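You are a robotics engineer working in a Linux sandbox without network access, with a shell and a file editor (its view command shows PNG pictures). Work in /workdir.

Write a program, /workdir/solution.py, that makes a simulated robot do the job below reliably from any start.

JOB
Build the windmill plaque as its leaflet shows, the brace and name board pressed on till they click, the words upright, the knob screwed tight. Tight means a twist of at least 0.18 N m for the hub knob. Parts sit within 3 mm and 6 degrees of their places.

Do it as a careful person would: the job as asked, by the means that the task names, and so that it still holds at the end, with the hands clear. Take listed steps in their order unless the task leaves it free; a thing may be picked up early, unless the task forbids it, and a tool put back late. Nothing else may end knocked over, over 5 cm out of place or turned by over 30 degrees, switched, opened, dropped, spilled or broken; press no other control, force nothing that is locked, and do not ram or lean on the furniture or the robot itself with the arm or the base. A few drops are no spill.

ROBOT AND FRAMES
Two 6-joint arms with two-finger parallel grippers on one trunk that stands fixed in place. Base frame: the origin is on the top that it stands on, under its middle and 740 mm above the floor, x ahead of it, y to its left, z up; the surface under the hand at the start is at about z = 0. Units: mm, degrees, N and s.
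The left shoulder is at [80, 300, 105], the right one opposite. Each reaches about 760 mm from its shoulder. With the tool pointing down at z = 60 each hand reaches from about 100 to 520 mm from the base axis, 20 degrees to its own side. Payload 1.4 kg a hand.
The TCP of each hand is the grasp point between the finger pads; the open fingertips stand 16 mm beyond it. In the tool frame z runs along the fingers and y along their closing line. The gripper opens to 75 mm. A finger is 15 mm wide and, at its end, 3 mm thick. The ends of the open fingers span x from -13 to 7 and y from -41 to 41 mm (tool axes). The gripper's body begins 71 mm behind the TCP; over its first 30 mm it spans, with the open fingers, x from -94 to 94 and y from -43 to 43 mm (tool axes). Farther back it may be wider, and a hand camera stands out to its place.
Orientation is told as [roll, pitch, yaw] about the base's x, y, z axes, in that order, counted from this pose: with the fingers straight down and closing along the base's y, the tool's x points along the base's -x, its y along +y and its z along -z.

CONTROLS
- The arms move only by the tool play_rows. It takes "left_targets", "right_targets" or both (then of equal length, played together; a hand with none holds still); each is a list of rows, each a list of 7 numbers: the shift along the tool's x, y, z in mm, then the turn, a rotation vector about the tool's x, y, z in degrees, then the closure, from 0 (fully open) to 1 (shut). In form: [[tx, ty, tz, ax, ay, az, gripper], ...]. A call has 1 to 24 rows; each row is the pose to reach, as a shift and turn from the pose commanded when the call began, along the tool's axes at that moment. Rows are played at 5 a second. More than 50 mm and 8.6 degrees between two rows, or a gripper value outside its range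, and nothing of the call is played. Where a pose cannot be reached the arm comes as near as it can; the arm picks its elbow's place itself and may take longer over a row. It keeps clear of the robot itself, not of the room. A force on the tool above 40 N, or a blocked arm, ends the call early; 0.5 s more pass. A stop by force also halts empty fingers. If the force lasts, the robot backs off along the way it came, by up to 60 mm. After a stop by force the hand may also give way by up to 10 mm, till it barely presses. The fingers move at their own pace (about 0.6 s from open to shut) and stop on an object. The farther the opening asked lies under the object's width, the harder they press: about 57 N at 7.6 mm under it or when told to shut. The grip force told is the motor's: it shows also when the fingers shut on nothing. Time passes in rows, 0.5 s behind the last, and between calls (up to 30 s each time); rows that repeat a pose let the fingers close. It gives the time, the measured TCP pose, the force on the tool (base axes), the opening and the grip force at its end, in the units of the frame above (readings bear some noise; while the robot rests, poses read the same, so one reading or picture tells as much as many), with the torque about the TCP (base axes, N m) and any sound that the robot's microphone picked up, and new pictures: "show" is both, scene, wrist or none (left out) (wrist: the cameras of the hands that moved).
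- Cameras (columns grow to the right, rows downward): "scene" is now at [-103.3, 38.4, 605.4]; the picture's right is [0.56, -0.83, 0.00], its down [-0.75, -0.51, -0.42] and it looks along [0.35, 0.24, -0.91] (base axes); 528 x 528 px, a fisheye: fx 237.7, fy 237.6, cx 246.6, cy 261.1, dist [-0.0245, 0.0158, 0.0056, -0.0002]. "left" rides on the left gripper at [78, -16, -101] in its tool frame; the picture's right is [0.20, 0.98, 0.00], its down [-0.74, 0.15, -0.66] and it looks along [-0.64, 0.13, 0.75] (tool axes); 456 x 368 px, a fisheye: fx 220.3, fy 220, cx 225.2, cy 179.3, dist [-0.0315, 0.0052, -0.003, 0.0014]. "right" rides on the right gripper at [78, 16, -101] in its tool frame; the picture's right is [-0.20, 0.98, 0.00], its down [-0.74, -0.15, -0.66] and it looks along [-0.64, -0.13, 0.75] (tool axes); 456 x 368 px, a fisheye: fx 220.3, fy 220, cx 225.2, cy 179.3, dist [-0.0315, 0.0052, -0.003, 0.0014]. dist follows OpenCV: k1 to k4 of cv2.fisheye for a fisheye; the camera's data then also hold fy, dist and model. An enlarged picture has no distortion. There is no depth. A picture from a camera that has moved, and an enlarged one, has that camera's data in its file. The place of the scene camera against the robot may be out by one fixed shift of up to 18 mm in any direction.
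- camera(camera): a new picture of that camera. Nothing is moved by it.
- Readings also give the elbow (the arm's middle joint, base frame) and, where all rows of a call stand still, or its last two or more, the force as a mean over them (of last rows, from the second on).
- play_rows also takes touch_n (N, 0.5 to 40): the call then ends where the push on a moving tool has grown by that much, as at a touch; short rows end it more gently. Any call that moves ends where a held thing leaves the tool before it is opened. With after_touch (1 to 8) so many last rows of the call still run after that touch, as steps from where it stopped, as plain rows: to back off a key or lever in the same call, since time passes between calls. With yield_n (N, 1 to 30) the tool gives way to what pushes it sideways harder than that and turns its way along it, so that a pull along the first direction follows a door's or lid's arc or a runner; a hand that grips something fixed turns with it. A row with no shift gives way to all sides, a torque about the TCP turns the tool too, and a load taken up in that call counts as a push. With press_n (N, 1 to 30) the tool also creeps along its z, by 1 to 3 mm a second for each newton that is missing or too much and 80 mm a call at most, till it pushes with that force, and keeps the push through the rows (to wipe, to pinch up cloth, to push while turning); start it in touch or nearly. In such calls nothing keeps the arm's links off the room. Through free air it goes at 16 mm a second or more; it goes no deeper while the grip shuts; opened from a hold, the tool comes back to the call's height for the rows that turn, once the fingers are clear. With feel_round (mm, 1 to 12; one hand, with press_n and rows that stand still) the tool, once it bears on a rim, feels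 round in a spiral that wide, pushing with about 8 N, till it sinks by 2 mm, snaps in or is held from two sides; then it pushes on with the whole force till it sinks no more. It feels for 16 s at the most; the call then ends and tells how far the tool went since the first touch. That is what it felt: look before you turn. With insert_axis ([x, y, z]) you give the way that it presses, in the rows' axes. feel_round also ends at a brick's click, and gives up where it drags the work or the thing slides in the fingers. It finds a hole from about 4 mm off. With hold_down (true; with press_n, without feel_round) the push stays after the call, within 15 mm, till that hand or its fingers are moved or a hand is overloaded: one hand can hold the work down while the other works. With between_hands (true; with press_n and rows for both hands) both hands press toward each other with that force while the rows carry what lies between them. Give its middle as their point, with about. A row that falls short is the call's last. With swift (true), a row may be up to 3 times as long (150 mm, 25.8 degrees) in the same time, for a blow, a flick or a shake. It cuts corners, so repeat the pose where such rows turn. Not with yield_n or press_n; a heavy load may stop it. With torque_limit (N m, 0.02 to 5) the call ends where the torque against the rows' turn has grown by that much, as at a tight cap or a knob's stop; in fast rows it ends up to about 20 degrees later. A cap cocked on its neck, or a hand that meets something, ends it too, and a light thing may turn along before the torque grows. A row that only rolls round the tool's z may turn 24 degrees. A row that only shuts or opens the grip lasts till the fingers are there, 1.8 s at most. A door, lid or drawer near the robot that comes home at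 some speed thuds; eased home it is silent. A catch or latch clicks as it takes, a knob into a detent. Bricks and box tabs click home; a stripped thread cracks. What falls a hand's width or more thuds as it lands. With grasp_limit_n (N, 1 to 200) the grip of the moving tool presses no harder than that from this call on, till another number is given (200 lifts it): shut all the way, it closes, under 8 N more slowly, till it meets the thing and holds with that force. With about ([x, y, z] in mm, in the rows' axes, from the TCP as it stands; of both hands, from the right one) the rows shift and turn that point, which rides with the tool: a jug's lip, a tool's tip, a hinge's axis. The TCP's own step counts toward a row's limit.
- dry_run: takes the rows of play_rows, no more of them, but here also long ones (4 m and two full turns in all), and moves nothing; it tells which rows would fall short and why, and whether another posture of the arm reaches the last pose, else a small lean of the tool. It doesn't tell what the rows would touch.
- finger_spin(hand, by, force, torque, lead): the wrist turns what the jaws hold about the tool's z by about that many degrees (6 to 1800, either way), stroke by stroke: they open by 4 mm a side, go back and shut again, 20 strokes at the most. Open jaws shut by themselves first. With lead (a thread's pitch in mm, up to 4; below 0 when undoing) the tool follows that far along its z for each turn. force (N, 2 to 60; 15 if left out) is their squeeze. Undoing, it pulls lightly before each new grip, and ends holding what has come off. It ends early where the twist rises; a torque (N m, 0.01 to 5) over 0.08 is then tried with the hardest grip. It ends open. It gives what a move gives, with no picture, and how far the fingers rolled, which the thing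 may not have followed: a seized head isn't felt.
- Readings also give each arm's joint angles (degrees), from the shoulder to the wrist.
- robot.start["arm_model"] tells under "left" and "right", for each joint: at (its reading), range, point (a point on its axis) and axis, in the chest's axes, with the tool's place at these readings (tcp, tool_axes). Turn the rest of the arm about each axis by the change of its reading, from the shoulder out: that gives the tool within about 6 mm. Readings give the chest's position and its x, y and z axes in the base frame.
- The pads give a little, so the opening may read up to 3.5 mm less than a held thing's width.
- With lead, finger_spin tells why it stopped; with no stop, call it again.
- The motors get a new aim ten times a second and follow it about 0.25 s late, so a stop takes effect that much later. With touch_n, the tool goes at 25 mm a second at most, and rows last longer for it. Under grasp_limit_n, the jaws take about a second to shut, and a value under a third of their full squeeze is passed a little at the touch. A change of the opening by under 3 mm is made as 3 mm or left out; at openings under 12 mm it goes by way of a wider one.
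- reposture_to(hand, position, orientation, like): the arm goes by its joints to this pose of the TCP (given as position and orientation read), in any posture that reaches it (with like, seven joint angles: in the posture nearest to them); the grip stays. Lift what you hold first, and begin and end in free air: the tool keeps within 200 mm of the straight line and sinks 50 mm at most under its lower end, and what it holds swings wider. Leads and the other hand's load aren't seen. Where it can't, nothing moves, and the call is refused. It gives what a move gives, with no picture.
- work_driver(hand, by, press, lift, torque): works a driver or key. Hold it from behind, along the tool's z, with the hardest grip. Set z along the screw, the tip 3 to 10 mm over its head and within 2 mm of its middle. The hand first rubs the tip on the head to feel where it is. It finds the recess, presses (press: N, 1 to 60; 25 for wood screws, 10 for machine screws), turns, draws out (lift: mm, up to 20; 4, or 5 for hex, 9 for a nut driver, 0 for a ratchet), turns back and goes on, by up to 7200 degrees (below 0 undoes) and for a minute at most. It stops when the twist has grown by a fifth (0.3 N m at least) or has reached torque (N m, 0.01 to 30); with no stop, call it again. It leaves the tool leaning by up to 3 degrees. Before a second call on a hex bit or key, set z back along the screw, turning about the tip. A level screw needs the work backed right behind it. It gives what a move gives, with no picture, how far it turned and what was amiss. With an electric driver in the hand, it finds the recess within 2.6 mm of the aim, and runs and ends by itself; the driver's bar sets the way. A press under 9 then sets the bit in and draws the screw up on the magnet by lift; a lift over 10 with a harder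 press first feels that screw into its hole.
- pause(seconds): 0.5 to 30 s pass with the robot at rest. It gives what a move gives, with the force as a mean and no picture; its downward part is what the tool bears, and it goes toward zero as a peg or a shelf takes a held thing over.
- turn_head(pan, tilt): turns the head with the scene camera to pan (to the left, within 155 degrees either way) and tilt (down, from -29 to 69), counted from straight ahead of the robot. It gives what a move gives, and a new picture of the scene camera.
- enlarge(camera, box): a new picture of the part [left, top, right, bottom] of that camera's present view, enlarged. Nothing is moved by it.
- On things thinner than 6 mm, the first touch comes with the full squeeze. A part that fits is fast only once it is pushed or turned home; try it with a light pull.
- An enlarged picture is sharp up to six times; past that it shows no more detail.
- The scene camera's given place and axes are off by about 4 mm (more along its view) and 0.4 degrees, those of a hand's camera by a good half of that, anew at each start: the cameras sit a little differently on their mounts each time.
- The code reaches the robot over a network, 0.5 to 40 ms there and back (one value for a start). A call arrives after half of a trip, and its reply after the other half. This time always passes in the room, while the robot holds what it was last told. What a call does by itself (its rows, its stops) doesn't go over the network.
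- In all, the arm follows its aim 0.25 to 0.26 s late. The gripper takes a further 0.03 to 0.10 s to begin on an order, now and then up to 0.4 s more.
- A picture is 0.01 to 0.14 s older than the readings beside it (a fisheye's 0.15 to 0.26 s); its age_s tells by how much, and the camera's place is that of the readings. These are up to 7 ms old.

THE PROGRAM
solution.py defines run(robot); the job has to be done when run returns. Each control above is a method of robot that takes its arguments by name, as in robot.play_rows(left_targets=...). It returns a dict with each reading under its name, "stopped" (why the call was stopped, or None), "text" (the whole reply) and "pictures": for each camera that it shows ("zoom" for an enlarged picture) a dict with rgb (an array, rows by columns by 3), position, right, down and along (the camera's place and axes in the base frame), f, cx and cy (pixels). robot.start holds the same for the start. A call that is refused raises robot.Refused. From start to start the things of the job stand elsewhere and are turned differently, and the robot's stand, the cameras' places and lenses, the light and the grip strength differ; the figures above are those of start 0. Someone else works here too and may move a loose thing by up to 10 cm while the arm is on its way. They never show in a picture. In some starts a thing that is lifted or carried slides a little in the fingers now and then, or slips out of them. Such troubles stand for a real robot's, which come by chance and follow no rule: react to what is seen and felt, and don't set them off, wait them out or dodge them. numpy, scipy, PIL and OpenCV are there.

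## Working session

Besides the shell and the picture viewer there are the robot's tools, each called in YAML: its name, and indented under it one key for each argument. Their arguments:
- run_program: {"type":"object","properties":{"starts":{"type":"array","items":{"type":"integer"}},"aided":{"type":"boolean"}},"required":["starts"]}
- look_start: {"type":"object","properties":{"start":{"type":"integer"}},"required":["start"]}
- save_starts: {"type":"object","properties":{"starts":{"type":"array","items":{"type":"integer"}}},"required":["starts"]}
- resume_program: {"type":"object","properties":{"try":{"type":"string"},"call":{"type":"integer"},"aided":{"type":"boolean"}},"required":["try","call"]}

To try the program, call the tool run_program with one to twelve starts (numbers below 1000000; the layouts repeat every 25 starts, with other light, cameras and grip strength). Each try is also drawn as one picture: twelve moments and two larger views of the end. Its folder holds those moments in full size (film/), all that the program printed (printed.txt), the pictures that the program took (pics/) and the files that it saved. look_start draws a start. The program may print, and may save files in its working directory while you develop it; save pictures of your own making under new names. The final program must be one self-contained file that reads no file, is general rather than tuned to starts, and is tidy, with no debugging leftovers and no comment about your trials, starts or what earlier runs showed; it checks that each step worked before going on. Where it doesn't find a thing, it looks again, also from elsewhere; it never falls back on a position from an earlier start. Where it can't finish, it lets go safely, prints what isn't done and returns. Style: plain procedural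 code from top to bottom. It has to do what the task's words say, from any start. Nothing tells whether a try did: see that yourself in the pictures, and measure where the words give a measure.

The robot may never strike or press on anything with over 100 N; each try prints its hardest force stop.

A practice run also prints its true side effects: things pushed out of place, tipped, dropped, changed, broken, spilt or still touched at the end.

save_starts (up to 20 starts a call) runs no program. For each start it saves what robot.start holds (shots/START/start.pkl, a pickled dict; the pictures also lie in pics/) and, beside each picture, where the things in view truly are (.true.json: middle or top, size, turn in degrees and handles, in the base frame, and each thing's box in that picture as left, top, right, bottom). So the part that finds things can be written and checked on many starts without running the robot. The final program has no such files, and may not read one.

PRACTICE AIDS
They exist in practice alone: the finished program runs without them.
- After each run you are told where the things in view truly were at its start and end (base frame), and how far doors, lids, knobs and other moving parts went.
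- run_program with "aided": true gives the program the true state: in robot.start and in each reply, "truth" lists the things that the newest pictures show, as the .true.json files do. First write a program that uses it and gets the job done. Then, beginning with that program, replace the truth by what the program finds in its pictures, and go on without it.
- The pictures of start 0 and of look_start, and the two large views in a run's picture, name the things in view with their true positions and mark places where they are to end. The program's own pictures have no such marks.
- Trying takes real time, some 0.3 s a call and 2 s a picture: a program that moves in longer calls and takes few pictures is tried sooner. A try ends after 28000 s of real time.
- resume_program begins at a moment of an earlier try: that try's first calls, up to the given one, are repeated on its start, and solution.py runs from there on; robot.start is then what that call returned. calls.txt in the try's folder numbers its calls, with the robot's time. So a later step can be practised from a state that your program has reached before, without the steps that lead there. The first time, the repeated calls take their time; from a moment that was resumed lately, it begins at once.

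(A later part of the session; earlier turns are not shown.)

```bash
cd /workdir/dev/src; cat 50_look.py 55_find.py
```

```text
# ---------------------------------------------------------------- looking

FIXED = spread(*[1e-3] * 6)
LYING = spread(0.7, 0.7, 0.05, 0.02, 0.02, 0.2)


def act(cell, control, **arguments):
    reply = getattr(cell["robot"], control)(**arguments)
    record(control, arguments, reply)  # dbg
    if "left_position" in reply:
        cell["reading"] = reply
    cell["heard"] += str(reply.get("heard") or "")
    return reply


def snap(cell, camera):
    return picture(act(cell, "camera", camera=camera)["pictures"][camera], cell["gains"][camera])


def close_up(cell, camera, pic, points, least=65):
    """An enlarged picture of the part of the camera's picture where these points lie."""
    pixels = project(pic, points)
    size = np.array(pic["rgb"].shape[1::-1])
    half = int(np.clip(np.ptp(pixels, axis=0).max() / 2 + 12, least, 125))
    middle = np.clip((pixels.min(axis=0) + pixels.max(axis=0)) / 2, half, size - half).astype(int)
    reply = act(cell, "enlarge", camera=camera, box=[*(middle - half).tolist(), *(middle + half).tolist()])
    return {**picture(reply["pictures"]["zoom"], cell["gains"][camera].copy()), "pose": pic["pose"]}


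def corners_of(item):
    return carry(item["pose"], np.vstack(item["body"]["corners"]))


def level(pose, z):
    return shift(*pose[:2, 3], z) @ turn(z=heading(pose))


def ground(cell, points):
    """The height of the table, the mat or the plaque under these points."""
    on_mat = (np.abs(carry(inv(cell["mat"]["pose"]), points)[..., :2]) < MAT_HALF).all(axis=-1)
    on_plaque = (np.abs(carry(inv(cell["plaque"]["pose"]), points)[..., :2]) < PLAQUE_HALF).all(axis=-1)
    return np.where(on_plaque, PLAQUE_TOP, MAT_TOP * on_mat)


def set_plaque(cell, pose):
    """Notes where the plaque lies, with all that is mounted on it."""
    cell["plaque"].update(pose=level(pose, PLAQUE_TOP), spread=LYING)
    for part in cell["mounted"]:
        part["pose"] = cell["plaque"]["pose"] @ part["sits"]


def robot_blockers(cell, hands):
    pieces = stand_pieces() + [piece for hand in hands for piece in arm_pieces(cell, hand, joints_now(cell, hand))]
    return [(shape(pieces), np.eye(4), 14.0)]


def sure(item, least=0.55):
    return item["seen"] > 10 and item["match"] > least


def register(cell, shot, loose_camera):
    """Places the camera on the mat and the plaque; where the plaque is not found at its place, it is sought anew."""
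    others = cell["mounted"] + cell["loose"]
    best = None
    for doubt, plaque_spread in ((1, LYING), (9, LYING), (1, spread(35, 35, 0.05, 0.02, 0.02, 8))):
        trial = {**shot, "pics": [dict(shot["pics"][0])], "spread": doubt * shot["spread"]}
        mat, plaque = dict(cell["mat"]), {**cell["plaque"], "spread": plaque_spread}
        if plaque_spread is LYING:
            fit(trial, [mat, plaque], others, [trial] * loose_camera)
        else:
            fit(trial, [mat], [plaque, *others], [trial])
            fit(trial, [mat, plaque], cell["loose"], [plaque, plaque, plaque])
            fit(trial, [mat, plaque], cell["loose"], [plaque])
        doubts = [item["seen"] * max(0.0, least - item["match"]) for item, least in ((mat, 0.35), (plaque, 0.55))]
        score = mat["seen"] * mat["match"] + plaque["seen"] * plaque["match"]
        note("register", doubt, [(i["seen"], round(i["match"], 2)) for i in (mat, plaque)])  # dbg
        if best is None or score > 1.2 * best[0] + 10:
            best = score, trial["pose"], plaque["pose"], sum(doubts)
        if best[3] < 8:
            break
    return best[1:]


def wrist_shot(cell, hand, focus=None):
    """Takes a picture with the hand's camera, and an enlarged one of the focus points."""
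    arm, joints = cell["arms"][hand], joints_now(cell, hand)
    moved = gap(arm["looked from"], tool_at(arm, joints))
    kept = np.ones(len(ERROR_SIZES))
    kept[LOCAL] = 0.97 * math.exp(-(np.linalg.norm(moved[:3]) + 3 * np.linalg.norm(moved[3:])) / 200)
    arm["error"] = kept * arm["error"]
    arm["spread"] = np.outer(kept, kept) * arm["spread"] + np.diag((1.0003 - kept ** 2) * ERROR_SIZES ** 2)
    tool = tool_at(arm, joints)
    camera = tool @ arm["mount"]
    slopes = np.array([gap(camera, tool_at(arm, joints, arm["error"] + step) @ arm["mount"])
                       for step in 0.01 * np.eye(len(ERROR_SIZES))]).T / 0.01
    pics = [{**snap(cell, hand), "pose": camera}]
    if focus is not None:
        pics.append(close_up(cell, hand, pics[0], focus))
    return {"pics": pics, "pose": camera, "spread": slopes @ arm["spread"] @ slopes.T, "slopes": slopes, "hand": hand}


def blockers_at(cell, hand, camera):
    """The hand, the rest of the robot, and last what the hand holds."""
    arm = cell["arms"][hand]
    tool = camera @ inv(arm["mount"])
    blockers = [(gripper_body(width_now(cell, hand)), tool, 1.2), *robot_blockers(cell, [OTHER[hand]])]
    return blockers + ([(BODY[arm["load"]], tool @ arm["grip"], 2.0)] if arm["load"] else [])


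def place_camera(cell, shot):
    """Finds where the hand's camera truly is, and lets the arm's error follow."""
    keep("place_camera", cell, shot)  # dbg
    hand = shot["hand"]
    arm = cell["arms"][hand]
    expected, doubt = shot["pose"], shot["spread"]
    shot["blockers"] = blockers_at(cell, hand, expected)
    camera, plaque_pose, misfit = register(cell, shot, 2 if np.trace(doubt[3:, 3:]) > 2 else 1)
    if misfit > 25:
        raise Trouble("the mat and the plaque are not where they were")
    set_plaque(cell, plaque_pose)
    aim(shot, camera)
    shot["blockers"] = blockers_at(cell, hand, camera)
    shot["prior"] = expected
    fit(shot, [dict(cell["mat"]), cell["plaque"]], cell["mounted"] + cell["loose"], reaches=(4, 3, 3))
    set_plaque(cell, cell["plaque"]["pose"])
    shot["spread"] = shot["spread"] + spread(0.1, 0.1, 0.1, 0.03, 0.03, 0.03)
    gain = arm["spread"] @ shot["slopes"].T @ np.linalg.inv(doubt)
    for _ in range(3):
        arm["error"] = arm["error"] + gain @ gap(tool_now(cell, hand) @ arm["mount"], shot["pose"])
    arm["spread"] = arm["spread"] - gain @ (0.98 * doubt - 0.98 * shot["spread"]) @ gain.T
    arm["looked from"] = tool_now(cell, hand)
    note("camera", hand, gap(expected, shot["pose"]), "plaque", cell["plaque"]["seen"], cell["plaque"]["match"])  # dbg


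def look(cell, hand, focus=None):
    shot = wrist_shot(cell, hand, focus)
    place_camera(cell, shot)
    return shot


def find_fingers(cell, shot):
    """Finds how the camera sits on the hand, from the outline of the fingers."""
    hand = shot["hand"]
    arm = cell["arms"][hand]
    view = {"pics": [dict(pic) for pic in shot["pics"]], "spread": arm["mount spread"], "blockers": []}
    aim(view, arm["mount"])
    fingers = thing("fingers", np.eye(4), FIXED, fingers_body(width_now(cell, hand)))
    fit(view, [fingers], rough=[view])
    note("fingers", hand, fingers["match"], gap(arm["mount"], view["pose"]))  # dbg
    if not sure(fingers, 0.45):
        raise Trouble(f"the {hand} camera does not show the fingers")
    arm["mount"], arm["mount spread"] = view["pose"], view["spread"] + spread(0.3, 0.3, 0.3, 0.03, 0.03, 0.03)


# ---------------------------------------------------------------- finding the things on the table

def surroundings(cell):
    """The corners of the part of the table that the work is kept to."""
    middle = cell["mat"]["pose"][:2, 3]
    return np.array([-70.0, middle[1] - 620]), middle + [270, 600]


def in_the_way(cell, shot, paint):
    """What hides a loose part of this colour in the shot, or cannot be told from it."""
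    plaque = cell["plaque"]
    return [*shot["blockers"], (cell["leaflet"]["body"], cell["leaflet"]["pose"], 6.0),
            (plaque["body"] if paint == "white" else FITTINGS, plaque["pose"], 2.5),
            *[(part["body"], part["pose"], 2.5) for part in cell["mounted"]]]


def on_a_step(cell, kind, pose, margin=4.0):
    points = carry(pose, SKIN[kind])
    return np.ptp(ground(cell, points + margin * unit(points - points.mean(axis=0)))) > 1


def ways_to_lie(cell, kind, pose):
    """How a part may lie about this pose: level, or tipped over the edge of the mat or the plaque that it is on."""
    pose = level(pose, ground(cell, pose[:3, 3]))
    if not on_a_step(cell, kind, pose):
        return [thing(kind, pose, spread(2.5, 2.5, 0.3, 0.5, 0.5, 4))]
    heights = ground(cell, carry(pose, 1.2 * SKIN[kind]))
    board, half = (cell["plaque"], PLAQUE_HALF) if heights.max() > MAT_TOP else (cell["mat"], MAT_HALF)
    place = carry(inv(board["pose"]), pose[:3, 3])
    axis = np.argmax(np.abs(place[:2]) - half)
    outward = np.sign(place[axis]) * board["pose"][:3, axis]
    top = level(pose, board["pose"][2, 3])
    hinge = shift(*top[:3, 3] + (half[axis] - abs(place[axis])) * outward)
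    parts = [thing(kind, level(pose, z), spread(3, 3, 0.3, 0.5, 0.5, 4)) for z in np.unique(heights)]
    for angle in (6, 12, 22, 32, 42):
        tipped = hinge @ turn(*angle * np.cross(UP, outward)) @ inv(hinge) @ top
        sunk = heights.min() - carry(tipped, SKIN[kind])[:, 2].min()
        if abs(sunk) < 5:
            parts.append(thing(kind, shift(z=sunk) @ tipped, spread(3, 3, 1.5, 4, 4, 4)))
    return parts


def fit_lying(cell, shot, kind, pose, others):
    """A part fitted from a rough pose."""
    trials = ways_to_lie(cell, kind, pose)
    for trial in trials:
        fit({**shot, "spread": FIXED}, [trial], others, [trial])
        points = carry(trial["pose"], SKIN[kind])
        trial["sunk"] = (ground(cell, points - 4 * unit(points - points.mean(axis=0))) - points[:, 2]).max() > 4
    return max(trials, key=lambda trial: trial["match"] - 0.04 * (lean(trial["pose"]) > 2) - 0.3 * trial["sunk"])


def appraise(cell, shot, pic, part):
    """Notes how well a part's colour fills its outline, how much of it shows, and the area that this explains."""
    blockers = in_the_way(cell, shot, PAINT[part["kind"]])
    part["fill"], part["shown"], area, _ = search(pic, part["kind"], [part["pose"]], 3, blockers)
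    part["merit"], part["sharp"] = part["fill"] * area, sharpness(pic, part["pose"][:3, 3])
    return part


def identify(cell, shot, pic, place, kinds, radius=30):
    """The part of one of these kinds that the picture shows around a place, or None."""
    blockers = in_the_way(cell, shot, PAINT[kinds[0]])
    lying = shift(*place[:2], ground(cell, place))
    guesses = []
    for kind in kinds:
        poses = [lying @ turn(z=yaw) for yaw in range(0, PERIOD[kind], 5 if kind == "wheel" else 10)]
        score, shown, area, pose = search(pic, kind, poses, radius, blockers)
        note("guess", kind, pose[:2, 3], round(score, 2), round(shown, 2))  # dbg
        if shown > 0.6 and score > 0.12 * shown:
            guesses.append((score * area, kind, pose))
    others = [cell["plaque"], *cell["mounted"]]
    parts = [appraise(cell, shot, pic, fit_lying(cell, shot, kind, pose, others))
             for _, kind, pose in sorted(guesses, key=lambda guess: -guess[0])[:2]]
    for part in parts: note("fitted", part["kind"], part["pose"][:3, 3], heading(part["pose"]), lean(part["pose"]), part["seen"], part["match"], part["fill"], part["shown"], part["merit"])  # dbg
    parts = [part for part in parts if sure(part, 0.5) and part["fill"] > max(0.2, 1 - part["match"]) * part["shown"]]
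    return max(parts, key=lambda part: part["merit"], default=None)


def footprint(part, eye, low, size, cell):
    return shadow(part["body"], part["pose"], eye, low, size, 15.0, cell) > 0.3


def notice(cell, shot, pic):
    """Notes the loose parts that the picture shows, and strikes off those that it should show but does not."""
    keep("notice", cell, shot, pic)  # dbg
    view, eye = {**shot, "pics": [pic]}, pic["pose"][:3, 3]
    low, high = surroundings(cell)
    size = 3.0
    for paint in ("black", "red", "white"):
        points, pixels, known = top_view(pic, low, high, 15.0, size, in_the_way(cell, shot, paint))
        free = (sample(pic["paints"][paint], pixels) > 0.5) & known
        cell["unseen"][paint] = np.where(known, 0.0, cell["unseen"][paint])
        noted = [(part, footprint(part, eye, low, known.shape, size))
                 for part in cell["loose"] if PAINT[part["kind"]] == paint]
        for part, own in noted:
            if known[own].sum() > 0.9 * own.sum() and sharpness(pic, part["pose"][:3, 3]) > 0.8 * part["sharp"]:
                appraise(cell, shot, pic, part)
            if known[own].sum() > 0.5 * own.sum() and free[own].sum() < 0.15 * known[own].sum():
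                note("gone", part["kind"], part["pose"][:3, 3])  # dbg
                strike(cell, part)
        kinds = [kind for kind in PARTS if PAINT[kind] == paint]
        solid = cv2.morphologyEx(free.astype(np.uint8), cv2.MORPH_OPEN, np.ones((2, 2), np.uint8))
        _, blobs, sizes, _ = cv2.connectedComponentsWithStats(grown(solid, 1).astype(np.uint8))
        for blob in 1 + np.argsort(-sizes[1:, cv2.CC_STAT_AREA]):
            while 300 < (left := (blobs == blob) & free).sum() * size ** 2 < 12000:
                middle = (points[left].min(axis=0) + points[left].max(axis=0)) / 2
                part = identify(cell, view, pic, middle, kinds, 20 + np.ptp(points[left], axis=0).max() / 4)
                own = part and footprint(part, eye, low, known.shape, size)
                if not part or (own & left).sum() * size ** 2 < 200:
                    cell["unseen"][paint][left] = 20.0
                    break
                free &= grown(own, 3) == 0
                rivals = [other for other, area in noted if (area & own).sum() > 0.15 * min(area.sum(), own.sum())]
                if all(part["merit"] > (0.9 if part["sharp"] > 0.8 * rival["sharp"] else 1.4) * rival["merit"]
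                       for rival in rivals):
                    strike(cell, *rivals)
                    cell["loose"].append(part)


def strike(cell, *parts):
    cell["loose"] = [other for other in cell["loose"] if not any(other is part for part in parts)]


def find_board(pic, kind, poses, radius, blockers):
    """The mat, the plaque or the leaflet, roughly."""
    score, shown, _, pose = search(pic, kind, poses, radius, blockers, 5.0)
    note("board", kind, pose[:2, 3], heading(pose), score, shown)  # dbg
    if score < 0.25 * shown or shown < 0.25:
        raise Trouble(f"the {kind} is not to be seen")
    return thing(kind, pose, spread(6, 6, 0.05, 0.02, 0.02, 2.5))


def scene_shot(cell, towards):
    pan = math.degrees(math.atan2(towards[1], towards[0] + 350))
    pic = picture(act(cell, "turn_head", pan=pan, tilt=60.0)["pictures"]["scene"], cell["gains"]["scene"])
    return {"pics": [pic], "pose": pic["pose"], "blockers": robot_blockers(cell, HANDS),
            "spread": spread(10, 10, 10, 0.4, 0.4, 0.4)}


def find_mat(cell, shot):
    """Fits the mat; that fixes the frame in which all else is placed."""
    keep("find_mat", cell, shot)  # dbg
    pic = shot["pics"][0]
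    poses = [shift(330, 0, MAT_TOP) @ turn(z=yaw) for yaw in range(-30, 31, 3)]
    mat = find_board(pic, "mat", poses, 350, shot["blockers"])
    view = {**shot, "pics": [dict(pic)], "spread": spread(0.1, 0.1, 10, 0.3, 0.3, 0.01)}
    rim = thing("rim", mat["pose"], mat["spread"], MAT_RIM)
    fit(view, [rim], rough=[rim, view, rim])
    note("mat", rim["pose"][:2, 3], heading(rim["pose"]), rim["seen"], rim["match"])  # dbg
    if not sure(rim, 0.4):
        raise Trouble("the mat's edges are not to be seen")
    cell["mat"] = thing("mat", level(rim["pose"], MAT_TOP), FIXED)


def find_plaque(cell, shot):
    """Places the scene camera on the mat, and finds the plaque and the leaflet."""
    keep("find_plaque", cell, shot)  # dbg
    mat, wide, close = dict(cell["mat"]), *shot["pics"]
    fit(shot, [thing("rim", mat["pose"], FIXED, MAT_RIM)], rough=[shot, shot])
    leaflet = find_board(wide, "leaflet", [mat["pose"] @ shift(MAT_HALF[0] + 30, 0, -MAT_TOP)], 40, shot["blockers"])
    poses = [level(mat["pose"], PLAQUE_TOP) @ turn(z=yaw) for yaw in range(0, 180, 4)]
    rough = find_board(wide, "plaque", poses, 200, [*shot["blockers"], (leaflet["body"], leaflet["pose"], 10.0)])
    view = {**shot, "pics": [close], "spread": FIXED}
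    trials = [{**rough, "pose": rough["pose"] @ turn(z=yaw)} for yaw in (0, 180)]
    for trial in trials:
        fit(view, [trial], rough=[trial, trial])
        hub = carry(trial["pose"], at_height(circle(14, HUB_X), HUB_TOP / 2))
        trial["hub"] = sample(close["paints"]["white"], project(close, hub)[None]).mean()
    plaque = min(trials, key=lambda trial: trial["hub"])
    leaflet["spread"] = spread(15, 20, 0.05, 0.02, 0.02, 2)
    fit({**shot, "spread": FIXED}, [leaflet], rough=[leaflet, leaflet])
    before = shot["pose"]
    shot["spread"] = spread(3, 6, 5, 0.3, 0.3, 0.3)
    fit(shot, [mat], [plaque], [shot], reaches=(3,))
    plaque.update(pose=level(shot["pose"] @ inv(before) @ plaque["pose"], PLAQUE_TOP),
                  spread=spread(3, 3, 0.05, 0.02, 0.02, 1))
    shot["spread"] = spread(3, 3, 5, 0.3, 0.3, 0.3)
    fit(shot, [mat, plaque], rough=[plaque], reaches=(5, 4, 3, 3))
    note("plaque", plaque["pose"][:2, 3], heading(plaque["pose"]), plaque["match"], [t["hub"] for t in trials], mat["match"], "leaflet", leaflet["pose"][:2, 3], leaflet["match"])  # dbg
    if not sure(plaque, 0.3):
        raise Trouble("the plaque is not to be seen")
    cell["plaque"], cell["leaflet"] = plaque, leaflet
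    set_plaque(cell, plaque["pose"])
```

```bash
cd /workdir/dev/src; cat 60_move.py 65_plan.py
```

```text
# ---------------------------------------------------------------- moving

def rows_for(arm, poses):
    rows = [[*gap(np.eye(4), inv(arm["aim"]) @ pose).tolist(), arm["closure"]] for pose in poses]
    return {arm["hand"] + "_targets": rows}


def play(cell, hand, poses, trust=math.inf, **options):
    """Plays poses as the readings should tell them.

    The arm trails its command: what the readings miss the last pose by is made up for in later moves, as far as it
    is trusted to be no touch. With no trust, a touch is expected and a stop is no trouble.
    """
    arm = cell["arms"][hand]
    travelled = np.linalg.norm(gap(arm["aim"], poses[-1]) * [1, 1, 1, 3, 3, 3])
    for first in range(0, len(poses), 20):
        part = poses[first:first + 20]
        reply = act(cell, "play_rows", **rows_for(arm, part), **options)
        arm["aim"] = told_tool(reply, hand) if reply["stopped"] else part[-1]
        if reply["stopped"]:
            note("stopped", reply["stopped"], reply[hand + "_force"])  # dbg
            if trust:
                raise Trouble(f"the {hand} arm was stopped")
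            return reply
    miss = gap(arm["aim"], told_tool(reply, hand))
    size = np.linalg.norm(miss[:3]) + 1e-6
    arm["aim"] = nudged(arm["aim"], miss * min(1.0, trust / size, 1.0 if size > 3 else 0.35 + travelled / 120))
    note("lag", hand, miss, len(poses))  # dbg
    return reply


def told_for(arm, tool):
    joints = None if tool is None else readings_for(arm, tool)
    if joints is None:
        raise Trouble(f"the {arm['hand']} arm does not reach")
    return chain(arm["hand"], joints)[2]


def line(start, end, stride):
    step = gap(start, end)
    count = math.ceil(max(np.linalg.norm(step[:3]) / stride, np.linalg.norm(step[3:]) / 5, 1))
    return [nudged(start, step * (i + 1) / count) for i in range(count)]


def glide(cell, hand, tool, stride=15.0, trust=math.inf, **options):
    """Moves the tool straight to a true pose."""
    arm = cell["arms"][hand]
    poses = line(arm["aim"], told_for(arm, tool), stride)
    return play(cell, hand, poses + poses[-1:], trust, **options)


def settle(cell, hand, tool, within=1.2):
    """Glides to a pose near other things, and again till the readings agree."""
    for _ in range(4):
        glide(cell, hand, tool, 8.0, 0.8)
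        miss = np.linalg.norm(gap(tool_now(cell, hand), tool) * [1, 1, 0.6, 1, 1, 1])
        if miss < within:
            return
    if miss > 4:
        raise Trouble(f"the {hand} arm does not get there")


def set_fingers(cell, hand, opening):
    arm = cell["arms"][hand]
    arm["closure"] = float(np.clip(1 - opening / FULL_OPENING, 0, 1))
    play(cell, hand, [arm["aim"]] * 3, 0.0)


def reach(arm, tool, margin=0.0):
    """The joint readings for a true pose, if they keep this margin to their limits."""
    joints = readings_for(arm, tool)
    if joints is not None and (joints > JOINT_LOW + margin).all() and (joints < JOINT_HIGH - margin).all():
        return joints
    return None


def outward(hand, point):
    return unit((np.asarray(point) - [60.0, 300.0 * SIDE[hand], 0.0]) * [1, 1, 0])


def leaning_out(arm, tool, most=45):
    """The pose itself, or else the nearest one within reach that points farther out; None if there is none."""
    way = outward(arm["hand"], tool[:3, 3])
    for angle in range(0, most + 1, 3):
        pose = nudged(tool, angle * np.r_[-0.7 * way, np.cross(way, UP)])
        if reach(arm, pose, 1.0) is not None:
            return pose
    return None


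def obstacles(cell, hand, but=()):
    things = [cell["plaque"], cell["leaflet"], *cell["mounted"], *cell["loose"]]
    robot = shape(stand_pieces() + arm_pieces(cell, OTHER[hand], resting_joints(OTHER[hand])))
    return [(robot, np.eye(4)), *[(item["body"], item["pose"]) for item in things
                                  if not any(item is other for other in but)]]


def clearance(cell, points, solids, most=30.0):
    """How near points come to the solids, and to the border of the room that is known to be free."""
    low, high = surroundings(cell)
    border = min((points[:, 1] - low[1]).min() + 50, (high[0] - points[:, 0]).min() + 90)
    return min(border, *[distance(points, body, pose, most) for body, pose in solids])


def swept_points(cell, hand, joints):
    """Points all over the hand, its load and the elbow at these joint readings."""
    arm = cell["arms"][hand]
    points = gripper_points(max(width_now(cell, hand), FULL_OPENING * (1 - arm["closure"])))
    if arm["load"]:
        points = np.vstack([points, carry(arm["grip"], SKIN[arm["load"]])])
    elbow = carry(base_error(arm["error"]), chain(hand, joints + arm["error"][:6])[0][2])
    return np.vstack([carry(tool_at(arm, joints), points), elbow + at_height(circle(75, sides=8), 0)])


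def joint_path(hand, stops, stride=30.0):
    """Joint angles along straight lines between the stops, at most a row apart."""
    path = [stops[0]]
    for start, end in zip(stops, stops[1:]):
        poses = [chain(hand, joints)[2] for joints in np.linspace(start, end, 7)]
        steps = np.array([gap(*pair) for pair in zip(poses, poses[1:])])
        longest = max(np.linalg.norm(steps[:, :3], axis=1).max() / stride, np.linalg.norm(steps[:, 3:], axis=1).max() / 7)
        path += list(np.linspace(start, end, math.ceil(6 * longest + 0.01) + 1)[1:])
    return path


def route(cell, hand, start, end):
    """The stops of the lowest path between two sets of joint readings that keeps clear of everything."""
    arm, solids = cell["arms"][hand], obstacles(cell, hand)

    def room(joints):
        points = swept_points(cell, hand, joints)
        return min(clearance(cell, points, solids, 18.0), (points[:, 2] - ground(cell, points)).min() - 12)

    def raised(joints, height, pull):
        tool = tool_at(arm, joints)
        way = outward(hand, tool[:3, 3])
        radius = (tool[:2, 3] - [60.0, 300.0 * SIDE[hand]]) @ way[:2]
        pose = leaning_out(arm, shift(*height * UP + pull * (260 - radius) * way) @ tool)
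        return joints if pose is None else readings_for(arm, pose)

    wanted = np.clip(min(room(start), room(end)) - 1, 6.0, 15.0)
    rise = tool_at(arm, end)[2, 3] - tool_at(arm, start)[2, 3]
    routes = []
    for height, pull in ((None, 0), (0, 0), (25, 0), (50, 0), (80, 0), (50, 1), (110, 0), (110, 1)):
        across = [start, end]
        if height is not None:
            heights = height + max(rise, 0), height + max(-rise, 0)
            across = [raised(start, heights[0], 0), raised(start, heights[0], pull),
                      raised(end, heights[1], pull), raised(end, heights[1], 0)]
        routes.append((min(room(joints) for joints in joint_path(hand, across, 18.0)), [start, *across, end]))
        if routes[-1][0] >= wanted:
            break
    least, stops = max(routes, key=lambda entry: entry[0])
    note("route", hand, len(routes), least, wanted)  # dbg
    if least < 2:
        raise Trouble(f"the {hand} arm has no free way")
    return stops


def follow(cell, hand, stops):
    stops = [stops[0]] + [end for start, end in zip(stops, stops[1:]) if np.abs(end - start).max() > 0.01]
    poses = [chain(hand, joints)[2] for joints in joint_path(hand, stops)]
    play(cell, hand, poses[1:] + poses[-1:] * 2)


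def joints_aimed_at(cell, hand):
    joints = joints_for(hand, cell["arms"][hand]["aim"])
    return joints_now(cell, hand) if joints is None else joints


def travel(cell, hand, tool):
    """Takes the tool to a true pose, over what is in between; the other arm makes room first."""
    rest(cell, OTHER[hand])
    arm = cell["arms"][hand]
    end = None if tool is None else reach(arm, tool)
    if end is None:
        raise Trouble(f"the {hand} arm does not reach")
    arm["resting"] = False
    follow(cell, hand, route(cell, hand, joints_aimed_at(cell, hand), end))


def resting_joints(hand):
    swing = 15.0 if hand == "left" else -10.0
    return joints_for(hand, shift(60.0, 300.0 * SIDE[hand], 160.0) @ turn(z=swing) @ shift(190.0) @ DOWN)


def rest(cell, hand):
    arm = cell["arms"][hand]
    if not arm["resting"]:
        stops = joints_aimed_at(cell, hand), resting_joints(hand)
        follow(cell, hand, route(cell, hand, *stops) if "plaque" in cell else stops)
        arm["resting"] = True


# ---------------------------------------------------------------- planning grips
#
# A grip is the pose of a part in the tool's axes.

# For each kind: its width, the fingertips' height over its bottom, and the (x, heading, cost) of each hold on it.
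ROUND = [(0.0, yaw, 0.0) for yaw in range(0, 360, 30)]
SAIL_HOLDS = [(-22.0, 0.0, 0.0), (-15.0, 180.0, 3.0)]
HOLDS = {"leg": (14.0, 2.0, [(-30.0, 0.0, 0.0), (-30.0, 180.0, 3.0), (15.0, 0.0, 8.0), (15.0, 180.0, 8.0)]),
         "brace": (14.0, 2.0, [(0.0, 0.0, 0.0), (0.0, 180.0, 0.0)]),
         "name board": (28.0, 2.0, [(0.0, 0.0, 0.0), (0.0, 180.0, 0.0)]),
         "wheel": (55.0, 6.5, [(0.0, yaw + 22.5, 0.0) for yaw in range(0, 360, 45)]),
         "red sail": (10.0, 2.0, SAIL_HOLDS), "silver sail": (10.0, 2.0, SAIL_HOLDS),
         "cover": (56.0, 2.0, ROUND), "knob": (28.0, 7.0, ROUND)}
HOVER = 50.0


def grips_for(kind):
    """All (cost, grip): the tool may slant about the fingers' closing line, and lean a little across it."""
    width, height, holds = HOLDS[kind]
    fingertip = FINGERTIP * [kind != "knob", 1, 1]
    opened = np.vstack([gripper_points(width + extra) for extra in (7, 14)])
    grips = []
    for (x, yaw, cost), slant, tip in itertools.product(holds, (0, 12, -12, 24, -24, 32, -32), (0, 7, -7)):
        lift = 6.4 * abs(math.sin(math.radians(slant))) + (width / 2 + 8) * abs(math.sin(math.radians(tip)))
        tool = shift(x, 0, height + lift) @ turn(z=yaw) @ DOWN @ turn(y=slant) @ turn(x=tip) @ shift(*-fingertip)
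        room = distance(carry(tool, opened), BODY[kind], np.eye(4))
        if room > 0.9:
            grips.append((cost + slant ** 2 / 60 + 3.0 * abs(tip) + 4 * max(0.0, 2.5 - room), inv(tool)))
    return sorted(grips, key=lambda entry: entry[0])


GRIPS = {kind: grips_for(kind) for kind in PARTS}


def over(arm, tool, height=HOVER):
    """The pose from which the tool comes down to this one."""
    return leaning_out(arm, shift(*height * unit(UP - tool[:3, 2])) @ tool, 24)


def effort(arm, tool, headroom=0.0):
    """What it costs to bring the tool to a pose and this far above it: more near the joints' limits."""
    poses = [tool, shift(z=headroom) @ tool] if headroom else [tool]
    joints = [reach(arm, pose, 2.5) for pose in poses]
    if any(each is None for each in joints):
        return math.inf
    margins = np.minimum(JOINT_HIGH - joints, joints - JOINT_LOW).min(axis=0)
    return (np.maximum(12 - margins, 0) ** 2).sum() / 8 + abs(joints[0][5]) / 60


def permitted(cell, hand, tool):
    """Whether the robot lets the tool go to a pose; it keeps well clear of its own body."""
    if tool[0, 3] > 270:
        return True
    arm, other = cell["arms"][hand], cell["arms"][OTHER[hand]]
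    told = told_for(arm, tool)
    between = np.linspace(joints_aimed_at(cell, hand), readings_for(arm, tool), 5)[1:]
    poses = [shift(z=50) @ chain(hand, joints)[2] for joints in between] + [shift(-4, 0, -3) @ told]
    aside = [chain(OTHER[hand], resting_joints(OTHER[hand]))[2]] * len(poses)
    text = act(cell, "dry_run", **rows_for(arm, poses), **rows_for(other, aside))["text"]
    note("dry", hand, tool[:3, 3], text[:150])  # dbg
    return not any(hand in line and "body" in line and f" {len(poses)} (" in line for line in text.splitlines())


def crowding(cell, hand, kind, tool, solids):
    """What it costs that the opened hand comes near other things on its last way down."""
    above = over(cell["arms"][hand], tool)
    if above is None:
        return math.inf
    opening = HOLDS[kind][0] + 12
    points = gripper_points(opening)
    fingers, rest_of_hand = points[points[:, 2] > -20], points[points[:, 2] <= -20]
    poses = [tool, *line(tool, above, 17.0)]
    near = clearance(cell, np.vstack([carry(pose, fingers) for pose in poses]), solids, 8.0)
    bulk = np.vstack([carry(pose, rest_of_hand) for pose in poses])
    screw = carry(cell["plaque"]["pose"], [[HUB_X, 0.0, SCREW_TOP]])
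    tips = carry(tool, fingers)
    near = min(near, clearance(cell, bulk, solids, 14.0) - 6, distance(screw, gripper_body(opening), tool) - 3,
               (bulk[:, 2] - ground(cell, bulk)).min() - 10)
    sunk = max(0.0, (ground(cell, tips) + 1.0 - tips[:, 2]).max())
    if near < -1 or sunk > 5 or not permitted(cell, hand, tool):
        return math.inf
    return max(0.0, 4 - near) ** 2 + 2 * sunk


def grip_costs(cell, hand, kind, pose, headroom=0.0):
    return np.array([effort(cell["arms"][hand], pose @ inv(grip), headroom) for _, grip in GRIPS[kind]])


def cheapest(cell, kind, options, limit=math.inf):
    """The cheapest of the options (cost, hand, grip's number, poses of the part, details) once crowding counts."""
    best = limit, None
    for option in sorted(options, key=lambda option: option[0]):
        cost, hand, number, stays = option[:4]
        if cost >= best[0]:
            break
        for pose, solids in stays:
            cost += crowding(cell, hand, kind, pose @ inv(GRIPS[kind][number][1]), solids) if cost < best[0] else 0
        if cost < best[0]:
            best = cost, option
    return best


def direct_plan(cell, part, seats):
    """(cost, hand, grip, seat) for the best way to take a part straight to one of the seats."""
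    kind, options = part["kind"], []
    own = np.array([cost for cost, _ in GRIPS[kind]])
    for hand in HANDS:
        solids = obstacles(cell, hand, [part])
        costs = own + grip_costs(cell, hand, kind, part["pose"]) + cell["failed"][hand]
        if kind == "knob":
            costs[own > 0] = math.inf
        for seat in seats if np.isfinite(costs).any() else ():
            pose = cell["plaque"]["pose"] @ seat
            total = costs + grip_costs(cell, hand, kind, pose, LEAD[kind] + 8)
            options += [(cost, hand, number, [(part["pose"], solids), (pose, solids)], seat)
                        for number, cost in enumerate(total)]
    cost, option = cheapest(cell, kind, options)
    return (cost, option[1], GRIPS[kind][option[2]][1], option[4]) if option else (math.inf, None, None, None)


def free_spots(cell, part):
    """Level poses between the arms in which the part could be put down with room around it, the best first."""
    kind, solids, spots = part["kind"], obstacles(cell, "left", [part])[1:], []
    stand = (shape(stand_pieces()), np.eye(4))
    middle = cell["plaque"]["pose"][1, 3] / 4
    for x, y in itertools.product(range(100, 460, 30), range(-360, 361, 30)):
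        spot = shift(x, y, ground(cell, np.array([x, y, 0.0])))
        cost = math.hypot(x - 220, y - middle) / 40 + 2 * (spot[2, 3] < 1)
        if spot[2, 3] <= MAT_TOP:
            spots.append((cost, spot))
    for cost, spot in sorted(spots, key=lambda entry: entry[0]):
        for yaw in range(0, 360 if PERIOD[kind] > 90 else 1, 30):
            pose = spot @ turn(z=yaw)
            if (not on_a_step(cell, kind, pose, 14.0)
                    and clearance(cell, carry(pose, SKIN[kind]), [stand, *solids], 20.0) > 16):
                yield cost, pose


def relay_plan(cell, part, seats):
    """(cost, hand, grip, spot) for the best way to put a part where a hand can take it on to one of the seats."""
    kind, plaque = part["kind"], cell["plaque"]["pose"]
    own = np.array([cost for cost, _ in GRIPS[kind]])
    picks, places = [], []
    for hand in HANDS:
        solids = obstacles(cell, hand, [part])
        first = own + grip_costs(cell, hand, kind, part["pose"]) + cell["failed"][hand]
        last = own + np.min([grip_costs(cell, hand, kind, plaque @ seat, LEAD[kind] + 8) for seat in seats], axis=0)
        for number in np.argsort(first)[:12]:
            if math.isfinite(first[number]):
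                grip = GRIPS[kind][number][1]
                picks.append((first[number] + crowding(cell, hand, kind, part["pose"] @ inv(grip), solids), hand, grip))
        places += [(last[number], hand, GRIPS[kind][number][1]) for number in np.argsort(last)[:8]]
    picks, places = (sorted(entries, key=lambda entry: entry[0])[:8] for entries in (picks, places))
    best = math.inf, None, None, None
    for spot_cost, pose in free_spots(cell, part) if picks else ():
        if spot_cost + picks[0][0] + places[0][0] + 3 >= best[0]:
            break
        chosen = [min(((cost + effort(cell["arms"][hand], pose @ inv(grip), 20.0), hand, grip)
                       for cost, hand, grip in entries), key=lambda entry: entry[0]) for entries in (picks, places)]
        cost = spot_cost + chosen[0][0] + chosen[1][0]
        for _, hand, grip in chosen:
            if cost < best[0]:
                cost += crowding(cell, hand, kind, pose @ inv(grip), obstacles(cell, hand, [part]))
        if cost < best[0]:
            best = cost, chosen[0][1], chosen[0][2], pose
    return best
```

```bash
cd /workdir/dev/src; cat 70_hand.py
```

```text
# ---------------------------------------------------------------- handling parts

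def lookout(cell, hand, target):
    """A pose from which the hand's camera has a free view of a point on the table, or None."""
    arm, way = cell["arms"][hand], outward(hand, target)
    swing = math.degrees(math.atan2(way[1], way[0]))
    solids = obstacles(cell, hand)
    for away, pitch in itertools.product((150, 200, 260), (0, 15, 30, 45)):
        tool = shift(*target) @ turn(z=swing) @ turn(y=-pitch) @ shift(z=away) @ DOWN
        if tool[2, 3] > 130 and reach(arm, tool, 3.0) is not None:
            if clearance(cell, swept_points(cell, hand, reach(arm, tool)), solids) > 25 and permitted(cell, hand, tool):
                return tool
    return None


def go_and_see(cell, target):
    """Takes the nearer hand that can to where it sees a point on the table; gives that hand, or None."""
    for hand in HANDS if target[1] > 0 else HANDS[::-1]:
        tool = lookout(cell, hand, target)
        if tool is not None:
            cell["arms"][hand]["closure"] = 0.0
            travel(cell, hand, tool)
            return hand
    return None


def survey(cell):
    """Looks over the table with the scene camera, the arms drawn back."""
    for hand in HANDS:
        rest(cell, hand)
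    if "mat" not in cell:
        find_mat(cell, scene_shot(cell, [330.0, 0.0]))
    middle = cell["mat"]["pose"][:3, 3]
    shot = scene_shot(cell, middle)
    wide = shot["pics"][0]
    for y in (0, -330, 330):
        shot["pics"].append(close_up(cell, "scene", wide, [middle + [-70, y, 0]], 105))
    tiles = shot["pics"][1:]
    shot["pics"] = shot["pics"][:2]
    find_plaque(cell, shot)
    for tile in tiles:
        notice(cell, shot, {**tile, "pose": shot["pose"]})


def get_bearings(cell, hand):
    """Finds the camera's place on the hand, and the arm's error."""
    target = cell["plaque"]["pose"][:3, 3]
    for pull in (0, 60, 120, 180, 240):
        tool = lookout(cell, hand, target - pull * outward(hand, target))
        if tool is not None:
            break
    cell["arms"][hand]["closure"] = 0.0
    travel(cell, hand, tool)
    shot = wrist_shot(cell, hand)
    mount = cell["arms"][hand]["mount"]
    tips = carry(shot["pose"] @ inv(mount), [[0, -42, 16], [0, 42, 16], [-30, 0, -20]])
    shot["pics"].append(close_up(cell, hand, shot["pics"][0], tips))
    find_fingers(cell, shot)
    shot = look(cell, hand)
    cell["arms"][hand]["knows its way"] = True
    notice(cell, shot, shot["pics"][0])


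def hunt(cell, kind):
    """Looks at the places that are unseen or unexplained, till a part of this kind is found."""
    paint, low = PAINT[kind], surroundings(cell)[0]
    for attempt in range(30):
        if any(part["kind"] == kind for part in cell["loose"]):
            return
        interest = cv2.GaussianBlur(cell["unseen"][paint].astype(np.float32), (0, 0), 14)
        if interest.max() < 0.12:
            cell["unseen"][paint][:] = 1.0
            survey(cell)
            continue
        row, column = np.unravel_index(interest.argmax(), interest.shape)
        target = np.r_[low + 3.0 * np.array([row, column]), MAT_TOP]
        note("hunt", kind, target, float(interest.max()))  # dbg
        cell["unseen"][paint][max(row - 25, 0):row + 26, max(column - 25, 0):column + 26] = 0.0
        if hand := go_and_see(cell, target):
            shot = look(cell, hand)
            notice(cell, shot, shot["pics"][0])
            cell["unseen"][paint][max(row - 25, 0):row + 26, max(column - 25, 0):column + 26] = 0.0
    raise Trouble(f"no {kind} is to be found")


def holes_shown(shot, part):
    """How plainly a leg's holes show where they should be."""
    pic = shot["pics"][-1]
    edge = outline(pic, part["body"], part["pose"], shot["blockers"], 2.0)
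    holes = edge["paint"] == "hole"
    return np.minimum(contrast(pic, edge, 2)[holes].max(axis=1), 8.0).sum() / 8 / max(holes.sum(), 1)


def square_shown(shot, part):
    """How much the wheel's boss differs from its own colour just where its square hole should be."""
    pic = shot["pics"][-1]
    grid = np.mgrid[-13:13:0.3, -13:13:0.3].reshape(2, -1).T
    points = carry(part["pose"], at_height(grid, BOSS_TOP))
    radius = np.where(unseen(pic, points, shot["blockers"]), 0.0, np.linalg.norm(grid, axis=1))
    colours = sample(pic["rgb"], project(pic, points)[None])[0]
    face, ring = (11 < radius) & (radius < 12.7), (7.5 < radius) & (radius < 10.2)
    if face.sum() < 50:
        return 0.0
    own = np.median(colours[face], axis=0)
    difference = np.minimum(np.linalg.norm(colours[ring] - own, axis=1), 0.6 * np.linalg.norm(own))
    return likeness_of(np.abs(grid[ring]).max(axis=1) < 7.35, difference)


def words_shown(shot, part):
    """How like its words the name board's face is."""
    pic = shot["pics"][-1]
    ink = np.array([[letter == "#" for letter in row] for row in WORDS])
    y, x = np.mgrid[6:-7:-2, -52.25:52:1.5]
    points = carry(part["pose"], at_height(np.c_[x.ravel(), y.ravel()], BAR_HEIGHT))
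    shown = ~unseen(pic, points, shot["blockers"])
    colours = sample(cv2.GaussianBlur(pic["rgb"], (0, 0), 1.0), project(pic, points[shown])[None])[0] + 5
    return likeness_of(ink.ravel()[shown], colours[:, 1] / colours[:, 0])


def likeness_of(first, second):
    return np.corrcoef(first, second)[0, 1] if len(first) > 50 and first.std() * second.std() > 0 else 0.0


FACING = {"leg": holes_shown, "wheel": square_shown, "name board": words_shown}


def set_facing(shot, part):
    """Tells which way round a part lies where its outline does not; gives how sure that is."""
    kind = part["kind"]
    if kind not in FACING:
        return 1.0
    other = {**part, "pose": part["pose"] @ turn(z=PERIOD[kind])}
    lead = part.get("facing", 0.0) + FACING[kind](shot, part) - FACING[kind](shot, other)
    note("facing", kind, FACING[kind](shot, part), FACING[kind](shot, other))  # dbg
    if lead < 0:
        part["pose"] = other["pose"]
    part["facing"] = abs(lead)
    return part["facing"]


def suspect(cell, place, radius):
    """Marks the table around a place as worth a look."""
    for paint, interest in cell["unseen"].items():
        row, column = (np.asarray(place[:2]) - surroundings(cell)[0]) / 3
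        cv2.circle(interest, (round(column), round(row)), round(radius / 3), 5.0, -1)


def examine(cell, hand, part):
    """Looks closely at a part. Gives its pose as the hand has to go for it; raises Trouble if it is not there."""
    shot = look(cell, hand, corners_of(part))
    keep("examine", cell, shot, part)  # dbg
    kind, before, others = part["kind"], part["pose"], [cell["plaque"], *cell["mounted"]]
    if "examined" not in part:
        notice(cell, shot, shot["pics"][0])
        near = [other for other in cell["loose"]
                if other["kind"] == kind and math.dist(other["pose"][:3, 3], before[:3, 3]) < 25]
        strike(cell, part, *near[:1])
        cell["loose"].append(part)
        part.update(fit_lying(cell, shot, kind, near[0]["pose"] if near else before, others))
    floor = ground(cell, carry(part["pose"], SKIN[kind])).max()
    if lean(part["pose"]) < 2 and abs(part["pose"][2, 3] - floor) < 2.5:
        part.update(pose=level(part["pose"], floor), spread=spread(2, 2, 0.15, 0.1, 0.1, 2))
    else:
        part["spread"] = spread(2, 2, 1.5, 3, 3, 2)
    seen = {**shot, "pics": [dict(pic) for pic in shot["pics"]]}
    fit(seen, [part], others, [part])
    note("examined", kind, part["pose"][:3, 3], heading(part["pose"]), lean(part["pose"]), part["seen"], part["match"], gap(shot["pose"], seen["pose"]))  # dbg
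    if not sure(part, 0.5):
        strike(cell, part)
        suspect(cell, before[:3, 3], 130)
        notice(cell, shot, shot["pics"][0])
        raise Trouble(f"the {kind} is not where it was seen")
    set_facing(seen, part)
    part["examined"] = True
    return shot["pose"] @ inv(seen["pose"]) @ part["pose"]


def see_load(cell, hand, shot):
    """Finds how the part sits in the fingers: as it was taken, or else slid and turned between the pads."""
    keep("see_load", cell, shot)  # dbg
    arm = cell["arms"][hand]
    kind, tool = arm["load"], shot["pose"] @ inv(arm["mount"])
    view = {**shot, "spread": FIXED, "blockers": shot["blockers"][:-1]}
    pads, pose, trials = tool @ shift(*FINGERTIP - 5 * UP), tool @ arm["first grip"], []
    for doubt in (spread(0.7, 0.5, 0.5, 1.0, 1.2, 1.0), spread(6, 1, 4, 5, 9, 3)):
        trials.append(thing(kind, pose, spread_about(pads, doubt, pose)))
        fit(view, trials[-1:], [cell["plaque"], *cell["mounted"]], trials[-1:])
        if sure(trials[-1], 0.8):
            break
    load = max(trials, key=lambda trial: trial["match"] + 0.12 * (trial is trials[0]))
    note("load", kind, [(t["seen"], round(t["match"], 2)) for t in trials], gap(arm["first grip"], inv(tool) @ load["pose"]))  # dbg
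    if trials[0]["seen"] < 30 and not sure(trials[0], 0.7):
        return
    if not sure(load, 0.4):
        raise Trouble(f"the {kind} does not sit in the fingers")
    arm["grip"] = inv(tool) @ load["pose"]
    if load is not trials[0]:
        arm["first grip"] = arm["grip"]


def holds(cell, hand):
    return -6 < width_now(cell, hand) - HOLDS[cell["arms"][hand]["load"]][0] < 4


def check_held(cell, hand):
    if not holds(cell, hand):
        raise Trouble(f"the {cell['arms'][hand]['load']} is not in the {hand} hand")


def pick(cell, hand, part, grip):
    """Takes a part that has been examined, and lifts it a little."""
    arm, kind = cell["arms"][hand], part["kind"]
    opening = HOLDS[kind][0] + 14
    glide(cell, hand, over(arm, part["pose"] @ inv(grip), 25.0))
    before = part["pose"]
    tool = examine(cell, hand, part) @ inv(grip)
    if np.linalg.norm(gap(before, part["pose"])[3:]) > 20 or part.get("facing", 1.0) < 0.25:
        raise Trouble(f"it is not sure which way round the {kind} lies")
    points = carry(tool, gripper_points(opening))
    tool = shift(z=max(0.0, (ground(cell, points) + 1.0 - points[:, 2]).max())) @ tool
    arm["closure"] = 1 - opening / FULL_OPENING
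    settle(cell, hand, over(arm, tool, 15.0), 2.0)
    settle(cell, hand, tool, 1.5)
    pose = examine(cell, hand, part)
    offset = gap(grip, inv(tool_now(cell, hand)) @ pose)
    if np.linalg.norm(offset[:3]) > 2.5:
        settle(cell, hand, pose @ inv(grip), 1.5)
        pose = examine(cell, hand, part)
        offset = gap(grip, inv(tool_now(cell, hand)) @ pose)
    set_fingers(cell, hand, 0.0)
    strike(cell, part)
    arm["load"] = kind
    arm["grip"] = arm["first grip"] = nudged(grip, offset * [1, 0, 1, 0, 1, kind == "wheel"])
    note("picked", kind, offset, width_now(cell, hand))  # dbg
    check_held(cell, hand)
    glide(cell, hand, leaning_out(arm, shift(z=35) @ tool), 10.0)
    check_held(cell, hand)


def let_go(cell, hand):
    """Eases off, opens the fingers a little and draws them back."""
    arm, tool = cell["arms"][hand], tool_now(cell, hand)
    glide(cell, hand, tool, trust=0.0)
    set_fingers(cell, hand, HOLDS[arm["load"]][0] + 11)
    arm["load"] = None
    glide(cell, hand, over(arm, tool, 22.0), 8.0)
    arm["closure"] = 0.0
    glide(cell, hand, over(arm, tool))


def put_down(cell, hand, spot):
    arm = cell["arms"][hand]
    part = {**thing(arm["load"], spot, LYING), "merit": 0.0, "sharp": 0.0, "relayed": True}
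    travel(cell, hand, over(arm, spot @ inv(arm["grip"]), 30.0))
    check_held(cell, hand)
    see_load(cell, hand, look(cell, hand))
    settle(cell, hand, shift(z=8) @ spot @ inv(arm["grip"]), 2.0)
    glide(cell, hand, shift(z=-1.0) @ spot @ inv(arm["grip"]), 5.0, 0.0)
    cell["loose"].append(part)
    let_go(cell, hand)


def spot_for_load(cell, hand):
    """A free spot where the hand can put its load down, or None."""
    arm = cell["arms"][hand]
    solids = obstacles(cell, hand)
    for _, spot in free_spots(cell, {"kind": arm["load"]}):
        tool = spot @ inv(arm["grip"])
        if effort(arm, tool, 20.0) < 15 and crowding(cell, hand, arm["load"], tool, solids) < 15:
            return spot
    return None


def recover(cell, hand):
    """After trouble: draws the hand up, and puts down what it still holds."""
    arm = cell["arms"][hand]
    if arm["resting"]:
        return
    tool = tool_now(cell, hand)
    if arm["load"] and not holds(cell, hand):
        suspect(cell, tool[:3, 3], 150)
        arm["load"] = None
    if not arm["load"]:
        set_fingers(cell, hand, max(width_now(cell, hand) + 10, FULL_OPENING * (1 - arm["closure"])))
    glide(cell, hand, leaning_out(arm, shift(z=np.clip(ground(cell, tool[:3, 3]) + 110 - tool[2, 3], 0, 60)) @ tool), 10.0)
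    if arm["load"]:
        spot = spot_for_load(cell, hand)
        if spot is None:
            raise Trouble(f"there is no room to put the {arm['load']} down")
        put_down(cell, hand, spot)
```

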